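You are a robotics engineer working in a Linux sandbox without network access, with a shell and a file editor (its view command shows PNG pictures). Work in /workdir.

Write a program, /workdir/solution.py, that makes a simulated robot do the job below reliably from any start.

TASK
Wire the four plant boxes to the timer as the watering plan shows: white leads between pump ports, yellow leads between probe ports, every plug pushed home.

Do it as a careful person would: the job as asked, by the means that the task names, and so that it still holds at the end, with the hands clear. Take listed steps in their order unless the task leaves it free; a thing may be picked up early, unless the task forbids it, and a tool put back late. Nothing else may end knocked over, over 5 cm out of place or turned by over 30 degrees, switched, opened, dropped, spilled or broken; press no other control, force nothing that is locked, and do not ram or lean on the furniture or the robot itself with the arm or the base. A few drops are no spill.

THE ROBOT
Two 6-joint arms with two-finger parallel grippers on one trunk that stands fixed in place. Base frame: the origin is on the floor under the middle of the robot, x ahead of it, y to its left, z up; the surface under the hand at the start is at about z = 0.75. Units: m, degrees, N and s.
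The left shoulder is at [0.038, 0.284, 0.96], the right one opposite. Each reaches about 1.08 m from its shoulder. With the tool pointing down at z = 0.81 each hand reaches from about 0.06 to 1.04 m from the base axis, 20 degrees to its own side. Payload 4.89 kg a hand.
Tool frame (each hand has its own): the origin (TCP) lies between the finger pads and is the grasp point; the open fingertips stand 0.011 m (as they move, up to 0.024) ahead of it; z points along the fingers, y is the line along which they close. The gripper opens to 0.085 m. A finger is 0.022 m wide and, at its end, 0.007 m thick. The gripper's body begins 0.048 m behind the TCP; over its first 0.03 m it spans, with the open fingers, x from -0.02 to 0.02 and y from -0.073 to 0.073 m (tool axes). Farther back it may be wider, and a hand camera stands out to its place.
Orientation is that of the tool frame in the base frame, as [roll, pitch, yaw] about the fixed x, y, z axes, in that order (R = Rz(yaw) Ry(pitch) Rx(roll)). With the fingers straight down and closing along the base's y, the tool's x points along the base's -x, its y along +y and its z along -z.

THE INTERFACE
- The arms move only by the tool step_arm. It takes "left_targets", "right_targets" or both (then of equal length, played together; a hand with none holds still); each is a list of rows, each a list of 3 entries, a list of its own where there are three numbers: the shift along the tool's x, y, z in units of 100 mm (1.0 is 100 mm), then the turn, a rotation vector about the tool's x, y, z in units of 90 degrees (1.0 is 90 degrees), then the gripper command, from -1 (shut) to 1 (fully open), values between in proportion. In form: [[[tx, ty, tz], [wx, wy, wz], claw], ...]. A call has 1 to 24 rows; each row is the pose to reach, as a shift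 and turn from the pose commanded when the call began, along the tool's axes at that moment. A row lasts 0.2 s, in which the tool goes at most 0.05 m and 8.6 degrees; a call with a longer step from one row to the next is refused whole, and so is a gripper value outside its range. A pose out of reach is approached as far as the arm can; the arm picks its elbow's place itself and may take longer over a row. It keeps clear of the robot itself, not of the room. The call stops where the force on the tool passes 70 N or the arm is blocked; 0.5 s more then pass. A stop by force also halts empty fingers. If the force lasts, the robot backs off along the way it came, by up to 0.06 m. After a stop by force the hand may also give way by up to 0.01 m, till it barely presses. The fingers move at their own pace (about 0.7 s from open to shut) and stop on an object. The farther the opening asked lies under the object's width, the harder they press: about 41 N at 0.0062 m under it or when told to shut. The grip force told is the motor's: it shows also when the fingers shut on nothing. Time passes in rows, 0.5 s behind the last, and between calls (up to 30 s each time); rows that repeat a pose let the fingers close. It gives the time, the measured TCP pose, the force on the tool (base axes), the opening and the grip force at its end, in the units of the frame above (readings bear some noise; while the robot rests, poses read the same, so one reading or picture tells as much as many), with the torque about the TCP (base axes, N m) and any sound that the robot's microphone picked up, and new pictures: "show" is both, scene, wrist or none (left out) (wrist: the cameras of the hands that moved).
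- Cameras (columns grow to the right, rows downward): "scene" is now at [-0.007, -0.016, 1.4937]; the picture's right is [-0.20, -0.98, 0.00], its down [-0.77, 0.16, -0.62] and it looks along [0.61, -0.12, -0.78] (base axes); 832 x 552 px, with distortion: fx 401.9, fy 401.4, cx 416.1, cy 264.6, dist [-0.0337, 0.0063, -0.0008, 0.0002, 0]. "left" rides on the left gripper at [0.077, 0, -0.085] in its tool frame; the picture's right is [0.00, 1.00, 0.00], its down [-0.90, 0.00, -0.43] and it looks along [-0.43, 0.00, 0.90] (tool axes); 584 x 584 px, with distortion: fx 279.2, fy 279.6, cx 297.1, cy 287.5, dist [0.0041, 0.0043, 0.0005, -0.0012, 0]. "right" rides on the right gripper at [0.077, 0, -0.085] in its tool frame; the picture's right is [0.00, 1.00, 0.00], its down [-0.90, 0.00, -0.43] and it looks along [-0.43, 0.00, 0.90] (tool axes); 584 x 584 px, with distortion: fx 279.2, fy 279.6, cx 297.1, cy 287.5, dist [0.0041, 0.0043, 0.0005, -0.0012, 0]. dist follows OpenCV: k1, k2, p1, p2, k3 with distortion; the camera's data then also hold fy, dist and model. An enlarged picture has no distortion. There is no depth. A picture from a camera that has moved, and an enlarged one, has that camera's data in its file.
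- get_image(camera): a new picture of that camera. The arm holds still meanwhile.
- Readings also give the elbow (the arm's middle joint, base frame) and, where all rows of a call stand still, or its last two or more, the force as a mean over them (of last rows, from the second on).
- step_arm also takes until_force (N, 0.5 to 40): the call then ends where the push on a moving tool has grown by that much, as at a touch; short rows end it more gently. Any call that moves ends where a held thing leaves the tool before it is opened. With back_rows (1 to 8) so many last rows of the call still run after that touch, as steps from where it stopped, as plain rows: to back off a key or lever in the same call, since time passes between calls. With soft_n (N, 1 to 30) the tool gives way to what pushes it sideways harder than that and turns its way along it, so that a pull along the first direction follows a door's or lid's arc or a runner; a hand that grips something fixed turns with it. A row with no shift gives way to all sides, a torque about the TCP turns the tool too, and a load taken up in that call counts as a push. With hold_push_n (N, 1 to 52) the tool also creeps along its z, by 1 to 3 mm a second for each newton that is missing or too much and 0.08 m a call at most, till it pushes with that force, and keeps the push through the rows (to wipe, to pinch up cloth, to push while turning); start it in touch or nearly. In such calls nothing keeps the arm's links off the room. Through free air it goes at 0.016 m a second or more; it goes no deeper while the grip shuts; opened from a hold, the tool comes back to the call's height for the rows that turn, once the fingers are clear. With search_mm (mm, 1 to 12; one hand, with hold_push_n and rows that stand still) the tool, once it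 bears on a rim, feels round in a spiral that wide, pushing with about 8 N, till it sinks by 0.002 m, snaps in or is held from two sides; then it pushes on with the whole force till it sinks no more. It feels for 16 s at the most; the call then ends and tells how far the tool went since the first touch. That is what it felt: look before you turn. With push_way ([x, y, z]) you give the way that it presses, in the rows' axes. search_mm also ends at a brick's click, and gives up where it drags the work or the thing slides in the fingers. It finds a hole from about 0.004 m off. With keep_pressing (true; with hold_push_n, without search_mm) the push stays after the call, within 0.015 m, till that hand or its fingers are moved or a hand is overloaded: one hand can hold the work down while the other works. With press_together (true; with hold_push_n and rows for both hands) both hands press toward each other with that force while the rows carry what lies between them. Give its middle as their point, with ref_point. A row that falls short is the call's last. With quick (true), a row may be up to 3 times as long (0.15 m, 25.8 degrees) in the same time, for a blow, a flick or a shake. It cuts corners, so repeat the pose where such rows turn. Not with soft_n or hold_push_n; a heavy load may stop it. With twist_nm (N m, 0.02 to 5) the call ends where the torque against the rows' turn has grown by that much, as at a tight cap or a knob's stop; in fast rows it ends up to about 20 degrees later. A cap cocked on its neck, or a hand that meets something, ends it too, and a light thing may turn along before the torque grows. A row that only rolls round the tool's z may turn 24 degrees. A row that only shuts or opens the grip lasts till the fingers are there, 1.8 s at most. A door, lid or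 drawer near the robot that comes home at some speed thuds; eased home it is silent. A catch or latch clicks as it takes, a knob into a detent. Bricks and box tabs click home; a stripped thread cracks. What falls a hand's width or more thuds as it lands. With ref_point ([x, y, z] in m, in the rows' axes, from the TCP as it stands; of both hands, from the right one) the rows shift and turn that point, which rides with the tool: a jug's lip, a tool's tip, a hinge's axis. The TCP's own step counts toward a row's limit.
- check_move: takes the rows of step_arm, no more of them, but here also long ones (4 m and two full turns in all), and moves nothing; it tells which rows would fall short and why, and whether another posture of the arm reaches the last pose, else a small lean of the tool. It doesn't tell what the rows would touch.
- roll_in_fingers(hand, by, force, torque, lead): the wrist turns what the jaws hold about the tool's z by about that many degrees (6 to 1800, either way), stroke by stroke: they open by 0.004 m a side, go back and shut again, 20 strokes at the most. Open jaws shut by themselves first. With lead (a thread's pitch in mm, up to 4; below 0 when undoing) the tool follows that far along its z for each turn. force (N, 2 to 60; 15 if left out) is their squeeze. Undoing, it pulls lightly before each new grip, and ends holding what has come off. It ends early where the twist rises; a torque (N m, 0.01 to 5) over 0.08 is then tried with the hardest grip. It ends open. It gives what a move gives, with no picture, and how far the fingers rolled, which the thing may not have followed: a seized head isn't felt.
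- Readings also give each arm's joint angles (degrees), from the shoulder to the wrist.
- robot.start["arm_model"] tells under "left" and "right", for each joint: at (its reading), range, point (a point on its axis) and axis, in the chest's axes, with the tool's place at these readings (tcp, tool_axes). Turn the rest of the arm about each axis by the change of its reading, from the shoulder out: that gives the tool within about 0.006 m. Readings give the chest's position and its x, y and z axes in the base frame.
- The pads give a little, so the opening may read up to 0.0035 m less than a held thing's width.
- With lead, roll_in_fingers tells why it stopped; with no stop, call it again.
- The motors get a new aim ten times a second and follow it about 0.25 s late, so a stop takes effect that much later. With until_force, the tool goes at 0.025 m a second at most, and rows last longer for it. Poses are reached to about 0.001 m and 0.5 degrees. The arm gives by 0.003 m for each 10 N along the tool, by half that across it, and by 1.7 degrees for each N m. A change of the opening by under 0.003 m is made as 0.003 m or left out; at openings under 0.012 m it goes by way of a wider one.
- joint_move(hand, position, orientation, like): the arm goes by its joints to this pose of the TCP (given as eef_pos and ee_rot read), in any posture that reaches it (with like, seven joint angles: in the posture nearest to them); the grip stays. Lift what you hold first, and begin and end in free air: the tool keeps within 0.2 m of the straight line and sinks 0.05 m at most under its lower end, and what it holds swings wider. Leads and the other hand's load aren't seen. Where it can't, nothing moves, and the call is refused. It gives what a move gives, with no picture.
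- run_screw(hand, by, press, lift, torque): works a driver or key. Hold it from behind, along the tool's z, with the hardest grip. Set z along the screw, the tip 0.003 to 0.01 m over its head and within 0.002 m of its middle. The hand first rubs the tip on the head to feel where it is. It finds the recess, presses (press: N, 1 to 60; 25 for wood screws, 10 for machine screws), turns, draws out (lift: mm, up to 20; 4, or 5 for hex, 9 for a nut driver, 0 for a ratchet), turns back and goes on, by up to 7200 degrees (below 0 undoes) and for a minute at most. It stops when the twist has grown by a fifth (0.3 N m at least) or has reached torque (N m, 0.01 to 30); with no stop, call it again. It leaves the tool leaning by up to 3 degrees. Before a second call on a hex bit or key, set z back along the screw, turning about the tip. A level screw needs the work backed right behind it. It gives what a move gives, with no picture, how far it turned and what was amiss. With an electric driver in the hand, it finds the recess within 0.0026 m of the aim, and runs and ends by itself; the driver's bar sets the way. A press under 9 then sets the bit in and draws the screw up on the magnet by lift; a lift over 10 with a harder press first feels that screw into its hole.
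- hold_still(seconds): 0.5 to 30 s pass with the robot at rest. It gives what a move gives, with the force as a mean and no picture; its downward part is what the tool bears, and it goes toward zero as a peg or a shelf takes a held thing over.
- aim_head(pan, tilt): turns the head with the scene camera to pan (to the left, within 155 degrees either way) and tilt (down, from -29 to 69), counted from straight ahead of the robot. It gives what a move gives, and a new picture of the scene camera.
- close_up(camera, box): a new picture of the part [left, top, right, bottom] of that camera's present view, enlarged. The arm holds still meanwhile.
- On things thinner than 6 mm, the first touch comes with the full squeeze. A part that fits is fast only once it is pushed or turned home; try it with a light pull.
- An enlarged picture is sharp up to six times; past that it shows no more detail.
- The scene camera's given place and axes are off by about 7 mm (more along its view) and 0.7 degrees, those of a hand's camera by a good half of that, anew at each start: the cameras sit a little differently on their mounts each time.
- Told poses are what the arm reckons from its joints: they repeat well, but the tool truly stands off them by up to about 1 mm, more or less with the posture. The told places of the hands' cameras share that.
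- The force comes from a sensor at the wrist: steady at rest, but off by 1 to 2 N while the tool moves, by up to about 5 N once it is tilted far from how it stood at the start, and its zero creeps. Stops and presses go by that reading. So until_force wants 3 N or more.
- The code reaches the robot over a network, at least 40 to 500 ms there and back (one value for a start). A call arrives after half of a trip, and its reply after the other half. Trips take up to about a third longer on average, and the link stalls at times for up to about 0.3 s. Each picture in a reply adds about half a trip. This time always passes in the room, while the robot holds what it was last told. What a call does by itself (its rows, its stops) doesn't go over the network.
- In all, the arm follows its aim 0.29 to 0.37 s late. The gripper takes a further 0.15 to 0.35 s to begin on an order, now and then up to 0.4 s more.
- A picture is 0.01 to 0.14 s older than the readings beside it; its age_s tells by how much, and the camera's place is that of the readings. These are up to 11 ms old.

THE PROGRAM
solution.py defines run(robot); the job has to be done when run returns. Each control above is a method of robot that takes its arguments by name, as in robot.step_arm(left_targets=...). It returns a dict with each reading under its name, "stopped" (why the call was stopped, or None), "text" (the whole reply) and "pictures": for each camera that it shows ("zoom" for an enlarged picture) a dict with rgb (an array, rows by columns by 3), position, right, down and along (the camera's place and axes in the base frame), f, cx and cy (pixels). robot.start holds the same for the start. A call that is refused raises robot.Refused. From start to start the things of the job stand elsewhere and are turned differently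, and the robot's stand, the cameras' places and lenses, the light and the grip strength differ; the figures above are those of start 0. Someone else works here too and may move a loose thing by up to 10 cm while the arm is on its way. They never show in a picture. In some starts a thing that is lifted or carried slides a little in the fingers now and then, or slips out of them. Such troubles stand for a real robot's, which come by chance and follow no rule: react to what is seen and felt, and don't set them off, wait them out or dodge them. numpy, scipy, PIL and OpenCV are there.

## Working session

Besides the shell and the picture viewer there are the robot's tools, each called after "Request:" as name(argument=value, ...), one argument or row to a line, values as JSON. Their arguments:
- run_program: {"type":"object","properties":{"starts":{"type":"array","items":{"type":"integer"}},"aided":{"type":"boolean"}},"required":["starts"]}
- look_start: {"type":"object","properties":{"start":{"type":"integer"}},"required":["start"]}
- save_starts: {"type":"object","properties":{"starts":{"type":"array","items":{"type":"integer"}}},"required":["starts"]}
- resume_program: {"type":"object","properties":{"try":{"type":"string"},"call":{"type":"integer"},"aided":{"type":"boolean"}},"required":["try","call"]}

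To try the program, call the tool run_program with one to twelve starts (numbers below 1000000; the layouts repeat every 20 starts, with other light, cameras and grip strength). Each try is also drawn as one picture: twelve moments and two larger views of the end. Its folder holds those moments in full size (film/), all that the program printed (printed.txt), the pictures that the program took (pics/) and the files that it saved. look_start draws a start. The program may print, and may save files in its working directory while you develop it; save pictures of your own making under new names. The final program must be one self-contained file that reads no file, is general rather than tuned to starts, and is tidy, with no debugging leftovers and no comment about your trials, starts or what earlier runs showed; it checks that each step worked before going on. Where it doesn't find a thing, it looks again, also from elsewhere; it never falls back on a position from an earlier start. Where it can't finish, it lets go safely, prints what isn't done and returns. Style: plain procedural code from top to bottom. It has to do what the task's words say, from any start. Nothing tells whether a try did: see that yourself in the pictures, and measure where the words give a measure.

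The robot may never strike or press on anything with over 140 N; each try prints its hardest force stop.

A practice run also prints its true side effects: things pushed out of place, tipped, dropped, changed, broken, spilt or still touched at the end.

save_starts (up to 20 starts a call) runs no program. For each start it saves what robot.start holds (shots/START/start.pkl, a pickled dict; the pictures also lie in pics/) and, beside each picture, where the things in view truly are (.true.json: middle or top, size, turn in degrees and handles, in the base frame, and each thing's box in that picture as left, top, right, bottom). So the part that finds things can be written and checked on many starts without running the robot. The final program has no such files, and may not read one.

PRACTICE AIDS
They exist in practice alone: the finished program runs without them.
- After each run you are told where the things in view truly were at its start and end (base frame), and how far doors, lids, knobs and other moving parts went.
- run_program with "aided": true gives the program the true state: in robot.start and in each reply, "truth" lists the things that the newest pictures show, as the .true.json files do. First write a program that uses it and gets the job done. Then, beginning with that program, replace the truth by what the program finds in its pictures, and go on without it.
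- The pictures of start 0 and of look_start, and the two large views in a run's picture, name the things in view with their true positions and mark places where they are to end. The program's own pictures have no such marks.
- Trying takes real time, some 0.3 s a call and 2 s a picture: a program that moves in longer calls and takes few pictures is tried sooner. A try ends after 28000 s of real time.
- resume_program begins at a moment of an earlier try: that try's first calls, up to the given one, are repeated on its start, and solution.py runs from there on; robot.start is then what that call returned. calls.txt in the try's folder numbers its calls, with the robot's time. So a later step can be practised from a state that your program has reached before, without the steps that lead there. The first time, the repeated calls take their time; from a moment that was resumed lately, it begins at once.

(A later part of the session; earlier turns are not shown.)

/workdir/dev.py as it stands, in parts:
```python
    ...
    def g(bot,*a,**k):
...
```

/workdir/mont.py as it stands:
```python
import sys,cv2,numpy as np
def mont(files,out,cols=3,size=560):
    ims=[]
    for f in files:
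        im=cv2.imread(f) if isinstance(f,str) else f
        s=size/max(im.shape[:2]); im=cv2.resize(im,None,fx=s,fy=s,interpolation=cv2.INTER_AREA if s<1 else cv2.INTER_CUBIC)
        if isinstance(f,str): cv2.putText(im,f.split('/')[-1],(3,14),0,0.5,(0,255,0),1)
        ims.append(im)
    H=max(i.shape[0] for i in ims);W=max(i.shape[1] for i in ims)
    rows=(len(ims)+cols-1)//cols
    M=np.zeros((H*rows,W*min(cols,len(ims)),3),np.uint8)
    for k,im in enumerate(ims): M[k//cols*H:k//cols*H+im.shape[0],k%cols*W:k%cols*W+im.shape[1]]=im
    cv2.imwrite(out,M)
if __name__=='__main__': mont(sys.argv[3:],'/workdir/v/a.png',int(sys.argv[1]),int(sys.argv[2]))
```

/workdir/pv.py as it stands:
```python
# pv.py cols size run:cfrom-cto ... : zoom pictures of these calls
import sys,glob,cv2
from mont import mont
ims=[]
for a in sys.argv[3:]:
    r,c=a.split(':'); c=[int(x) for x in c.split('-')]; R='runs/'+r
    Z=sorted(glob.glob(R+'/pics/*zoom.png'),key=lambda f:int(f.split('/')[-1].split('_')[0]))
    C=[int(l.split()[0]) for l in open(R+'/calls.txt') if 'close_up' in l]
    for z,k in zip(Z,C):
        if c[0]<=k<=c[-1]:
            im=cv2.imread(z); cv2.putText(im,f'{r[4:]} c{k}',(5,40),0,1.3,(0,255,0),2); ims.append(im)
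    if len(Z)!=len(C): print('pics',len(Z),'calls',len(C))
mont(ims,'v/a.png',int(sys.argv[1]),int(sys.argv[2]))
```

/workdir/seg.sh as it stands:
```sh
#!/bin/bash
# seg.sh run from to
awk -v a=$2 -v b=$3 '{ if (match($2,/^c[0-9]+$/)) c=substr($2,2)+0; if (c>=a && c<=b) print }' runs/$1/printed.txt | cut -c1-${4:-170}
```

View /workdir/v/a.png

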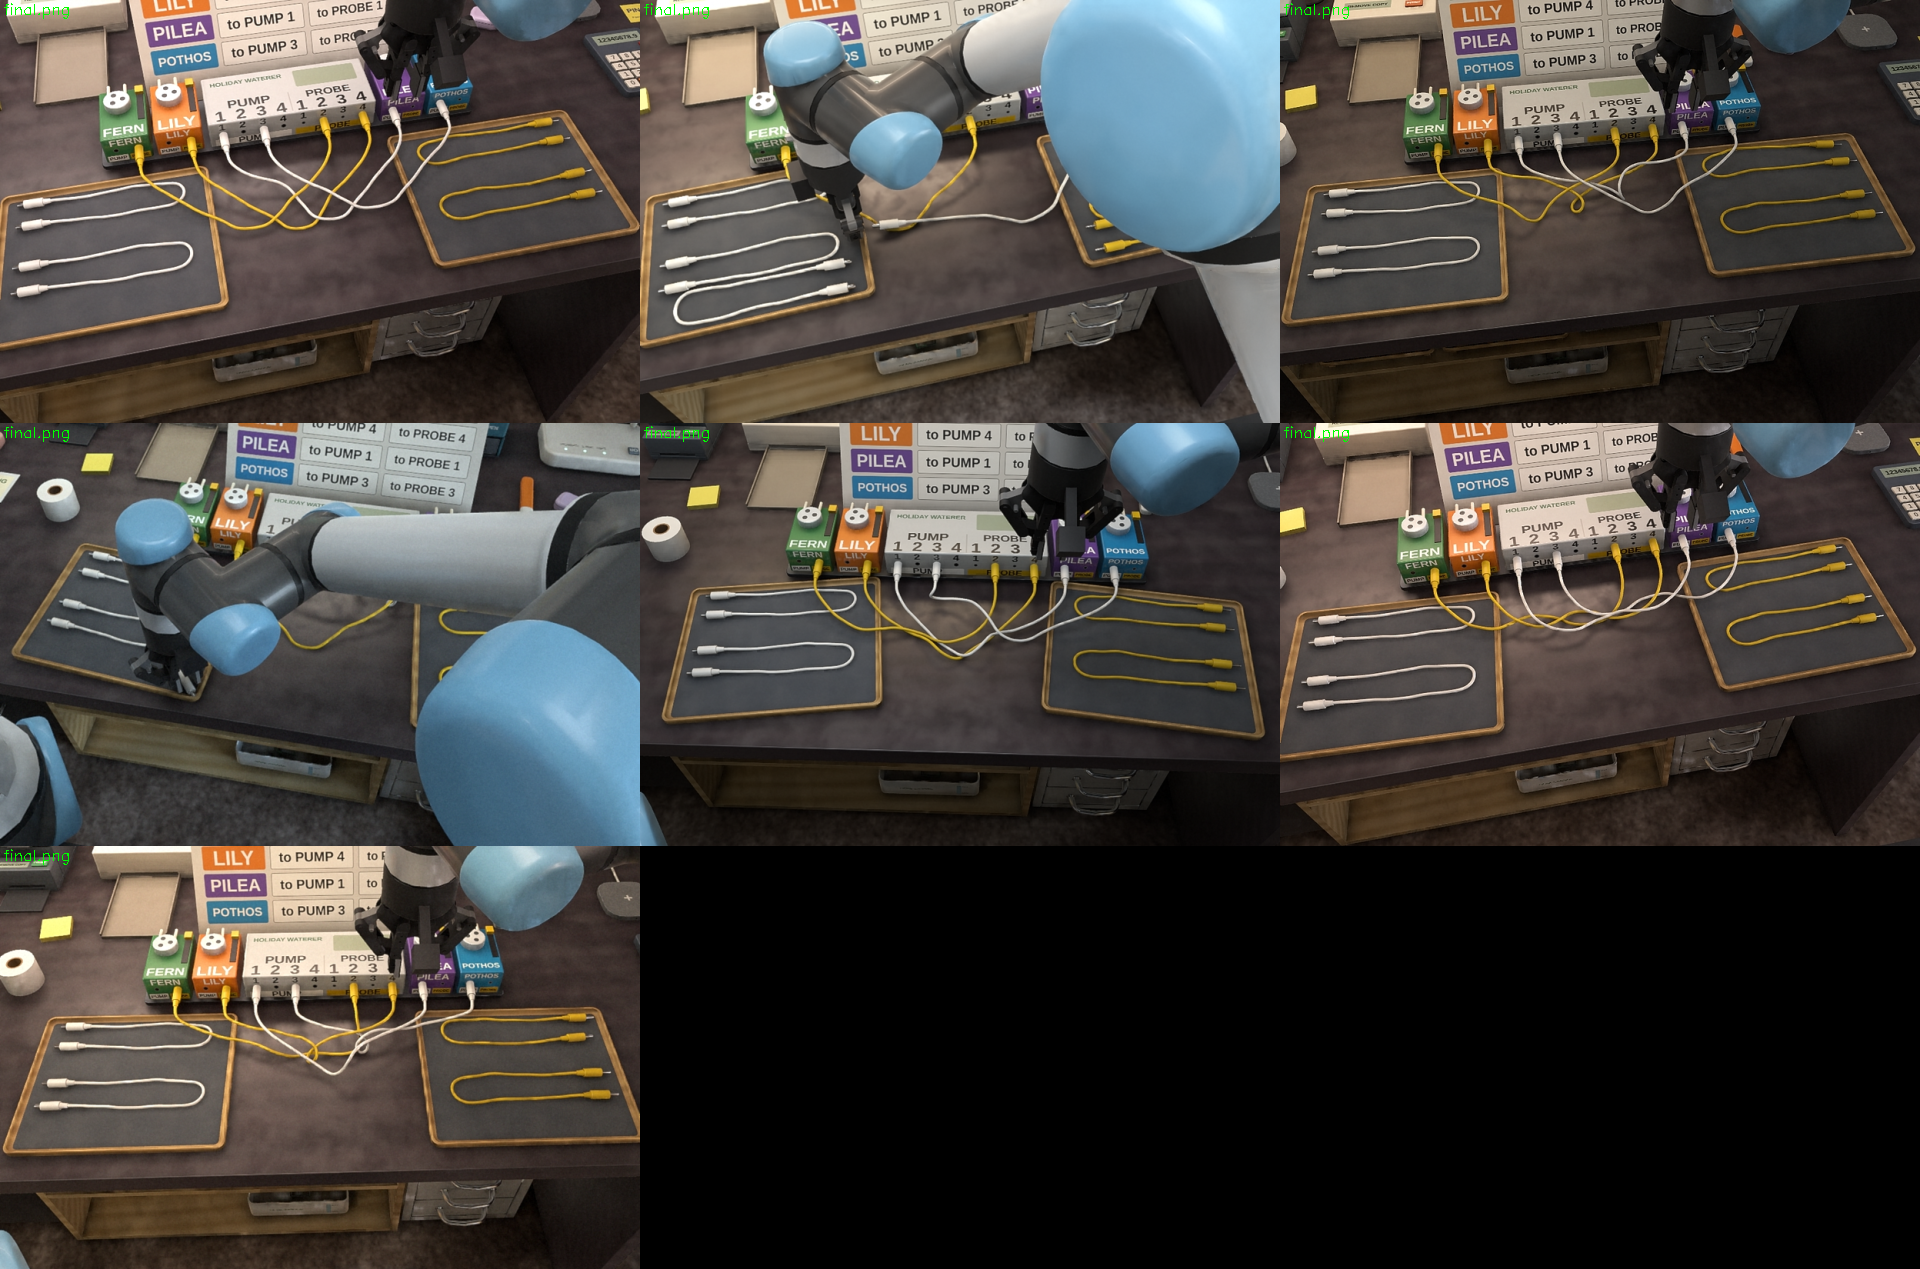

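```bash
cd /workdir && ./seg.sh 014_start6 152 176 | grep -v "^     q\|leads"; ./seg.sh 014_start0 79 96 | grep -v "^     q\|leads"; ./seg.sh 014_start3 97 108 | grep -v "^     q\|leads"; python3 pv.py 6 300 014_start6:37-39 014_start6:73-75 014_start6:108-110 014_start6:150-152 014_start8:37-39 014_start8:78-80 014_start8:119-121 014_start8:155-157 014_start6:181-183
```

```text
491 c152  survey pump -> None
491 c152 >plug_in (pump, {plugs:([0.4693 0.1481 0.7608 103.0 0.0000]),seen:(True),port:-0.2270}, 0, 0.0450)
      mv 506.2 left {'until_force': 6} [0.4694 0.1476 0.8153 102.8 -5.3 0.0996] [-0.1, 0.6, 0.8] 0.0205 0.0   
     TRUE [0.469, 0.148, 0.762] 11.0 85 vs [0.4686 0.1487 0.7622 102.9 -5.4]
506 c159  locate_plug left -> ([0.4686 0.1486 0.7622 102.8 -5.3], ({..}, {..}))
      mv 509.4 left {'until_force': 5} [0.4688 0.1471 0.7801 102.8 -5.3 0.0996] [-0.3, 0.8, 0.5] 0.0205 0.1   
511 c161  take_plug left -> [-0.0032 -0.0000 0.0178]
      mv 521.2 left {'until_force': 6} [0.5612 0.0555 0.8598 0.4002 -0.1000 -0.1000] [-0.6, 1.1, -0.4] 0.0116 29.6   
521 c162  carry_to_port left -> True
      mv 526.9 left {'until_force': 12} [0.6387 0.0555 0.8039 0.4002 -0.1000 -0.1000] [-0.3, 0.3, -0.4] 0.0116 29.7   
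      mv 537.3 left {'hold_push_n': 26.11, 'search_mm': 5} [0.6585 0.0551 0.8017 0.0942 1.1000 -0.2999] [-0.8, 0.6, -0.5] 0.0116 29.6 [0.0029, 0.0004, -0.001]  it sank an
537 c164  press left -> -0.0053
      mv 544.5 right {'until_force': 4} [0.6877 -0.0985 0.8352 30.3 19.8 0.0000] [1.6, 0.5, 1.9] 0.0205 0.3   touch
      mv 546.4 right {'hold_push_n': 30} [0.6877 -0.0988 0.8352 30.3 20.2 0.0000] [-4.4, -2.2, 29.1] 0.0208 1.2   
546 c167  hold_rack right -> True
      mv 548.4 left {'hold_push_n': 27} [0.6590 0.0550 0.8020 -0.0000 0.0000 -0.2000] [-29.7, 4.2, 5.0] 0.0116 29.8   
548 c168  press left -> -0.0054
      mv 551.1 left {'hold_push_n': 2} [0.6585 0.0551 0.8017 0.0942 1.1000 -0.2999] [-3.2, 1.0, -2.1] 0.0116 29.9   
551 c169  press left -> -0.0053
554 c171  push_home left -> False
      mv 565.3 left {'until_force': 6} [0.4711 -0.0262 0.8603 100.1 -0.0000 0.1000] [-0.4, 0.9, -0.3] 0.0116 29.4   
      mv 570.1 left {'until_force': 4} [0.4711 -0.0260 0.7743 100.0 0.0000 0.1000] [-0.1, 1.3, -0.2] 0.0116 29.4   touch
572 c174  lay_down left -> [0.4709 -0.0224 0.7608 100.0 0.0000]
210 c81  locate_plug right -> ([0.5951 0.0130 0.7650 56.9 -2.3], ({..}, {..}))
      mv 213.2 right {'until_force': 5} [0.5940 0.0130 0.7897 57.0 -2.2 -0.0999] [0.6, -0.2, 2.3] 0.0205 0.2   touch
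      mv 215.2 right {'until_force': 6} [0.5834 0.0162 0.7852 57.0 -2.3 0.0999] [0.2, -0.4, 1.0] 0.0205 0.0   touch
217 c84  take_plug right -> [-0.0044 -0.0000 0.0203]
      mv 225.2 right {'until_force': 6} [0.5609 -0.0359 0.8593 0.1010 -0.3000 -0.2000] [0.0, -0.3, -0.3] 0.0119 41.1   
225 c85  carry_to_port right -> True
      mv 230.7 right {'until_force': 12} [0.6376 -0.0363 0.8061 0.1010 -0.3000 -0.2000] [0.1, 0.1, 0.2] 0.0119 40.7   
      mv 239.0 right {'hold_push_n': 23.59, 'search_mm': 5} [0.6563 -0.0356 0.8100 -0.1921 -1.5 -0.2999] [-0.9, -0.4, 0.0] 0.0119 40.6 [0.0055, 0.0, 0.0037]  it sank and 
239 c87  press right -> -0.0037
      mv 245.3 left {'until_force': 4} [0.6876 0.1009 0.8349 -30.4 19.8 0.0000] [0.6, -0.1, 1.2] 0.0208 0.3   touch
      mv 246.9 left {'hold_push_n': 30} [0.6880 0.1013 0.8350 -30.4 20.3 0.0000] [-5.9, 2.2, 30.2] 0.0208 0.6   
247 c90  hold_rack left -> True
      mv 248.7 right {'hold_push_n': 27} [0.6597 -0.0358 0.8094 -0.0773 -2.6 -0.4995] [-24.4, -3.2, 3.8] 0.0119 41.3   
249 c91  press right -> -0.0067
      mv 251.3 right {'hold_push_n': 2} [0.6594 -0.0359 0.8092 -0.0941 -1.7 -0.1999] [-2.4, -0.1, -1.3] 0.0119 40.5   
251 c92  press right -> -0.0067
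255 c94  push_home right -> False
      mv 265.5 right {'until_force': 6} [0.4598 -0.1148 0.8601 99.7 -0.2000 -0.3000] [0.5, 0.5, -1.3] 0.0119 40.4   
      mv 269.9 right {'until_force': 4} [0.4595 -0.1146 0.7785 99.7 -0.2000 -0.3000] [0.8, 0.4, 0.5] 0.0119 40.4   touch
254 c99  locate_plug right -> ([0.6550 0.0769 0.7627 9.6 -1.6], ({..}, {..}))
      mv 257.1 right {'until_force': 5} [0.6524 0.0769 0.7831 9.9 -1.3 -0.1999] [0.4, -0.3, 1.3] 0.0204 0.0   touch
259 c101  take_plug right -> [-0.0031 -0.0000 0.0206]
      mv 276.9 right {'until_force': 6} [0.6113 -0.2417 0.8589 -0.2998 0.1000 0.1000] [-0.8, 1.5, 0.3] 0.0116 26.6   
277 c102  carry_to_port right -> True
      mv 282.6 right {'until_force': 12} [0.6876 -0.2423 0.8076 -0.1998 0.1000 0.1000] [-4.3, 0.7, 2.6] 0.0121 26.8   
      mv 301.3 right {'hold_push_n': 21.616, 'search_mm': 5} [0.6926 -0.2425 0.8083 0.0976 -1.4 0.1000] [-2.0, 0.2, -0.5] 0.0116 26.7 [0.0042, -0.0005, 0.0008]  it sank a
301 c104  press right -> 0.0117
302 c105  push_home right -> False
      mv 315.8 right {'until_force': 6} [0.4861 -0.0701 0.8599 -99.8 -0.2000 -0.3000] [0.7, 0.7, -0.7] 0.0116 27.0   
      mv 320.5 right {'until_force': 4} [0.4861 -0.0697 0.7765 -99.8 -0.1000 -0.3000] [0.0, 0.3, -0.1] 0.0116 27.1   touch
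322 c108  lay_down right -> [0.4849 -0.0728 0.7610 -100.0 0.0000]
```

View /workdir/v/a.png

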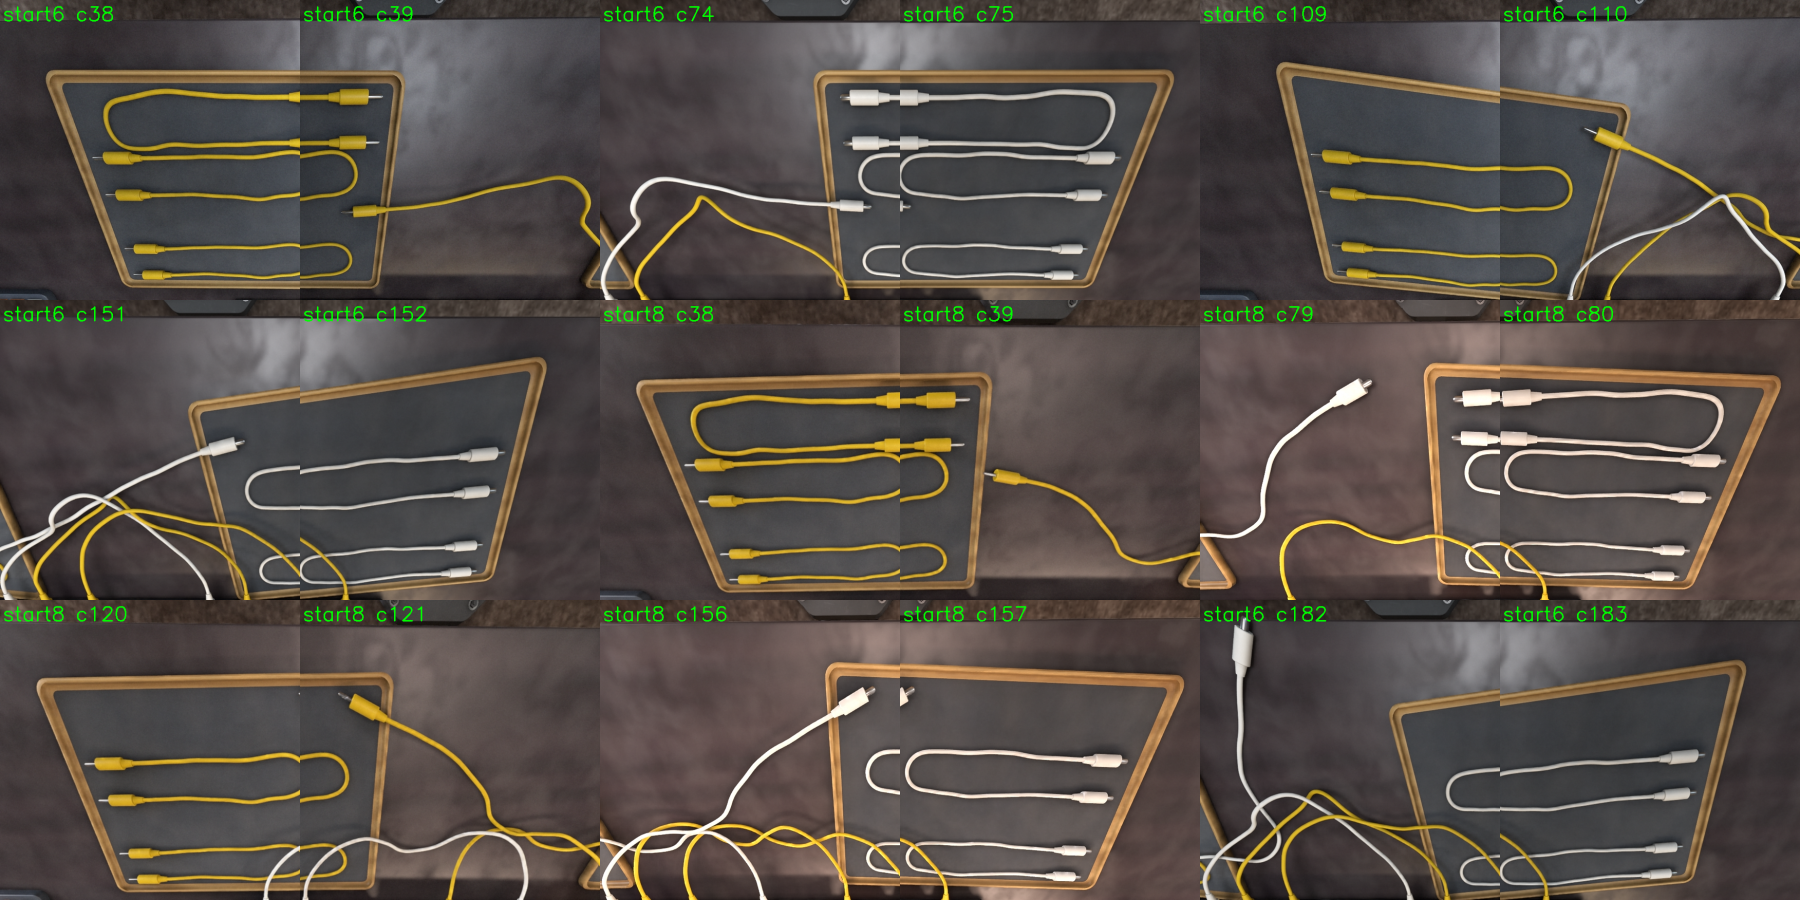

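```bash
cd /workdir && cat > pushes.py <<'EOF'
import sys,re
for R in sys.argv[1:]:
    L=open(R+'/printed.txt').read().split('\n'); out=[]; g={}
    for i,l in enumerate(L):
        m=re.match(r'\d+ c\d+ >plug_in \((\w+),.* ([-\d.]+)\)$',l)
        if m: out.append('| '+m[1][1]+'%d'%round(float(m[2])*1000))
        m=re.match(r"      mv \S+ (\w+) \{'hold_push_n': ([\d.]+)(.*?)\} \[.*?\] \[(.*?)\] (\S+) (\S+)(.*)",l)
        if m and ' press ' in L[i+1] and float(m[2])>2:
            g[m[1]]=m[6]
            out.append('%.0f:%.1f%s'%(float(m[2]),float(L[i+1].split()[-1])*1000,'*' if 'snap' in l.split('HEARD')[-1][:8] and 'HEARD' in l else ''))
    print(R[-6:],g,' '.join(out)[:420])
EOF
python3 pushes.py runs/010_start2* runs/010_start33 runs/014_start{3,6}; grep -m3 search_mm runs/014_start6/printed.txt | cut -c100-400
```

```text
tart21 {'right': '44.3', 'left': '45.1'} | r-105 24:3.0 27:0.4* | r152 22:-1.8* | u105 24:-2.0* | u-152 22:-0.2* | r-45 26:-1.5* | r227 18:-4.5* | u45 26:-2.6* | u-227 18:0.6* | u184 20:-3.3* | u15 27:-2.6* | r-184 20:-1.3* | r-15 27:-2.1* | u259 17:-2.1 27:-3.8* | u75 25:-2.9* | r-259 17:-0.7* | r-75 25:-1.7*
tart22 {'right': '37.1', 'left': '38.8'} | r-105 24:-0.8* | r152 22:-1.0* | u105 24:-0.7* | u-152 22:3.8 27:0.0* | r-45 26:-2.3* | r227 | r227 18:-0.3* | u45 26:-1.1* | u-227 18:0.6 27:-3.6* | u184 20:-2.3* | u15 27:-3.0* | r-184 20:-2.6* | r-15 27:-2.4* | u259 17:-2.0* | u75 25:-1.7* | r-259 17:0.7 27:-2.3* | r-75 25:-2.0*
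tart23 {'right': '36.7', 'left': '36.9'} | r-105 24:-1.1* | r152 22:0.4* | u105 24:0.9* | u-152 22:-0.7* | r-45 26:-1.6* | r227 | r227 18:-0.1* | u45 26:-1.3* | u-227 18:-3.7* | u184 20:0.4* | u15 27:0.4* | r-184 20:-0.5* | r-15 | r-15 | r-15 27:-1.0* | u259 17:2.0 27:-0.4* | u75 25:-0.2* | r-259 17:-0.8* | r-75 25:-0.8*
tart25 {'right': '30.8', 'left': '30.8'} | r-105 24:-1.0* | r152 22:-0.4* | u105 24:-1.0* | u-152 22:-0.4* | r-45 26:-2.0* | r227 | r227 18:4.2 27:-0.6* | u45 26:-1.1* | u-227 18:-0.5 27:-4.5* | u184 20:-1.7* | u15 27:-2.1* | r-184 20:-2.0* | r-15 27:-1.5* | u259 17:2.2 27:-2.2* | u75 25:-2.4* | r-259 17:3.0 27:-2.0* | r-75 25:-1.9*
tart26 {'right': '36.4', 'left': '36.6'} | r-105 24:0.1* | r152 22:0.3* | u105 24:-0.4* | u-152 | u-152 | u-152 22:7.6 | u-152 22:-1.1* | r-45 26:-1.8* | r227 | r227 18:0.1* | u45 26:-0.9* | u-227 | u-227 18:-0.3* | u184 20:4.3 27:-0.1* | u15 27:-1.0* | r-184 20:0.3* | r-15 27:-0.3* | u259 17:3.0 27:-0.0* | u75 25:-0.8* | r-259 17:4.1 27:-0.4* | r-75 25:-0.2*
tart27 {'right': '38.9', 'left': '38.5'} | r-105 24:0.2* | r152 22:1.7 27:0.3* | u105 24:-0.4* | u-152 | u-152 | u-152 22:-1.4* | r-45 26:3.7 27:1.9 32:-2.1* | r227 18:-1.3* | u45 26:-1.6* | u-227 18:-4.5* | u184 20:-1.9* | u15 27:-1.3* | r-184 20:2.2 27:-1.6* | r-15 27:-2.1* | u259 17:-2.0* | u75 25:-1.5* | r-259 17:2.7 27:-1.7* | r-75 25:-1.5*
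tart28 {'right': '32.8', 'left': '32.7'} | r-105 24:-0.9* | r152 22:3.6 27:-0.3* | u105 24:0.3* | u-152 22:-1.1* | r-45 26:-1.3* | r227 18:-3.6* | u45 26:-0.4* | u-227 | u-227 18:3.2 27:-1.0* | u184 20:-2.0* | u15 27:-2.4* | r-184 | r-184 20:-0.2* | r-15 27:-0.3* | u259 17:-1.3* | u75 25:-1.7* | r-259 17:-0.3* | r-75 25:-0.3*
tart29 {'right': '28.9', 'left': '28.4'} | r-105 24:4.4 27:0.1* | r152 | r152 22:1.3 27:-1.7* | u105 24:-0.8* | u-152 22:0.9* | r-45 26:0.8* | r227 | r227 18:-1.5* | u45 26:-1.0* | u-227 18:-2.1* | u184 20:-1.1* | u15 27:-1.0* | r-184 20:3.9 27:-0.7* | r-15 27:0.3* | u259 17:1.5 27:-3.1* | u75 25:-2.4* | r-259 | r-259 | r-259 17:-1.3* | r-75 25:-1.1*
tart33 {'right': '33.7', 'left': '33.7'} | r-105 24:-0.2* | r152 22:0.2* | u105 24:3.4 27:-1.1* | u-152 22:-0.6* | r-45 26:-1.5* | r227 | r227 18:3.5 27:-1.4* | u45 26:-2.5* | u-227 | u-227 18:-0.7* | u184 20:-1.1* | u15 27:-2.2* | r-184 20:-0.1* | r-15 27:-0.1* | u259 17:-0.7* | u75 25:-2.1* | r-259 17:-0.4* | r-75 25:-0.4*
start3 {'right': '26.6', 'left': '26.6'} | r-105 24:-1.3* | r152 | r152 22:-0.9* | u105 24:-0.3* | u-152 22:11.7 | u-152 22:2.9 27:-0.7* | r-45 26:-1.5* | r227 18:-4.0* | u45 26:-2.2* | u-227 18:-1.3*
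start6 {'left': '29.7', 'right': '29.8'} | r152 22:-1.2* | r-105 24:0.1* | u-152 22:-0.6* | u105 24:-0.5* | r227 18:-0.8* | r-45 26:-3.9* | u-227 18:4.3 27:-0.3* | u45 26:-5.3 27:-5.4 | u45 26:-1.2*
000] [-1.9, 0.2, -0.1] 0.0116 29.5 [0.0064, 0.0, 0.0001] HEARD snap it sank and bears again, or is held from two sides
000] [-1.0, 0.3, -0.2] 0.0116 29.7 [0.0106, -0.0003, 0.0004] HEARD snap it sank and bears again, or is held from two sides
1000] [-1.2, -0.6, 0.9] 0.0116 29.8 [0.0088, -0.0003, 0.0007] HEARD snap it sank and bears again, or is held from two sides
```

```bash
cd /workdir && for r in runs/010_start2* runs/010_start30 runs/010_start33 runs/009*; do echo $(grep -m1 study_plan $r/printed.txt | grep -o "origin[^b]*") $(grep "rack now" $r/printed.txt | grep -o "origin[^b]*"); done; grep -h sight_port runs/014*/printed.txt runs/010_start26/printed.txt; python3 pv.py 4 400 014_start3:156-158 014_start3:191-193
```

```text
origin:[0.7880 0.0060 0.7860],yaw:0.0000, origin:[0.7928 0.0103 0.7860],yaw:-2.0000,
origin:[0.6880 -0.0860 0.7860],yaw:0.0000, origin:[0.6920 -0.0860 0.7860],yaw:0.0000,
origin:[0.7398 -0.0962 0.7860],yaw:2.0000, origin:[0.7478 -0.0960 0.7860],yaw:2.0000,
origin:[0.6800 0.0540 0.7860],yaw:0.0000, origin:[0.6880 0.0580 0.7860],yaw:0.0000,
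origin:[0.6680 0.0220 0.7860],yaw:0.0000, origin:[0.6720 0.0220 0.7860],yaw:0.0000,
origin:[0.7680 0.0140 0.7860],yaw:0.0000, origin:[0.7720 0.0140 0.7860],yaw:0.0000,
origin:[0.7036 -0.0895 0.7860],yaw:2.0000, origin:[0.7120 -0.0900 0.7860],yaw:0.0000,
origin:[0.7880 -0.0860 0.7860],yaw:0.0000, origin:[0.7960 -0.0860 0.7860],yaw:0.0000,
origin:[0.6765 -0.0024 0.7860],yaw:2.0000, origin:[0.6845 -0.0021 0.7860],yaw:2.0000,
origin:[0.7760 -0.0260 0.7860],yaw:0.0000, origin:[0.7840 -0.0260 0.7860],yaw:0.0000,
origin:[0.6814 -0.1423 0.7860],yaw:2.0000, origin:[0.6894 -0.1420 0.7860],yaw:2.0000,
origin:[0.7902 0.0656 0.7860],yaw:2.0000, origin:[0.7960 0.0660 0.7860],yaw:0.0000,
origin:[0.8329 -0.1031 0.7860],yaw:-2.0000, origin:[0.8369 -0.1033 0.7860],yaw:-2.0000,
origin:[0.7280 -0.0420 0.7860],yaw:0.0000, origin:[0.7400 -0.0420 0.7860],yaw:0.0000,
279 c101  sight_port (probe, -0.2590) -> [-0.0002 -0.2592 0.0000]
283 c103  sight_port (pump, 0.2590) -> [0.0000 0.2591 0.0000]
330 c112  sight_port (probe, -0.2590) -> [0.0000 -0.2591 0.0000]
335 c114  sight_port (pump, 0.2590) -> [0.0002 0.2591 0.0000]
579 c178  sight_port (probe, -0.2590) -> [0.0000 -0.2591 0.0000]
584 c180  sight_port (pump, 0.2590) -> [0.0004 0.2587 0.0000]
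212 c117  sight_port (probe, -0.2590) -> [-0.0000 -0.2590 0.0000]
215 c119  sight_port (pump, 0.2590) -> [-0.0001 0.2592 0.0000]
```

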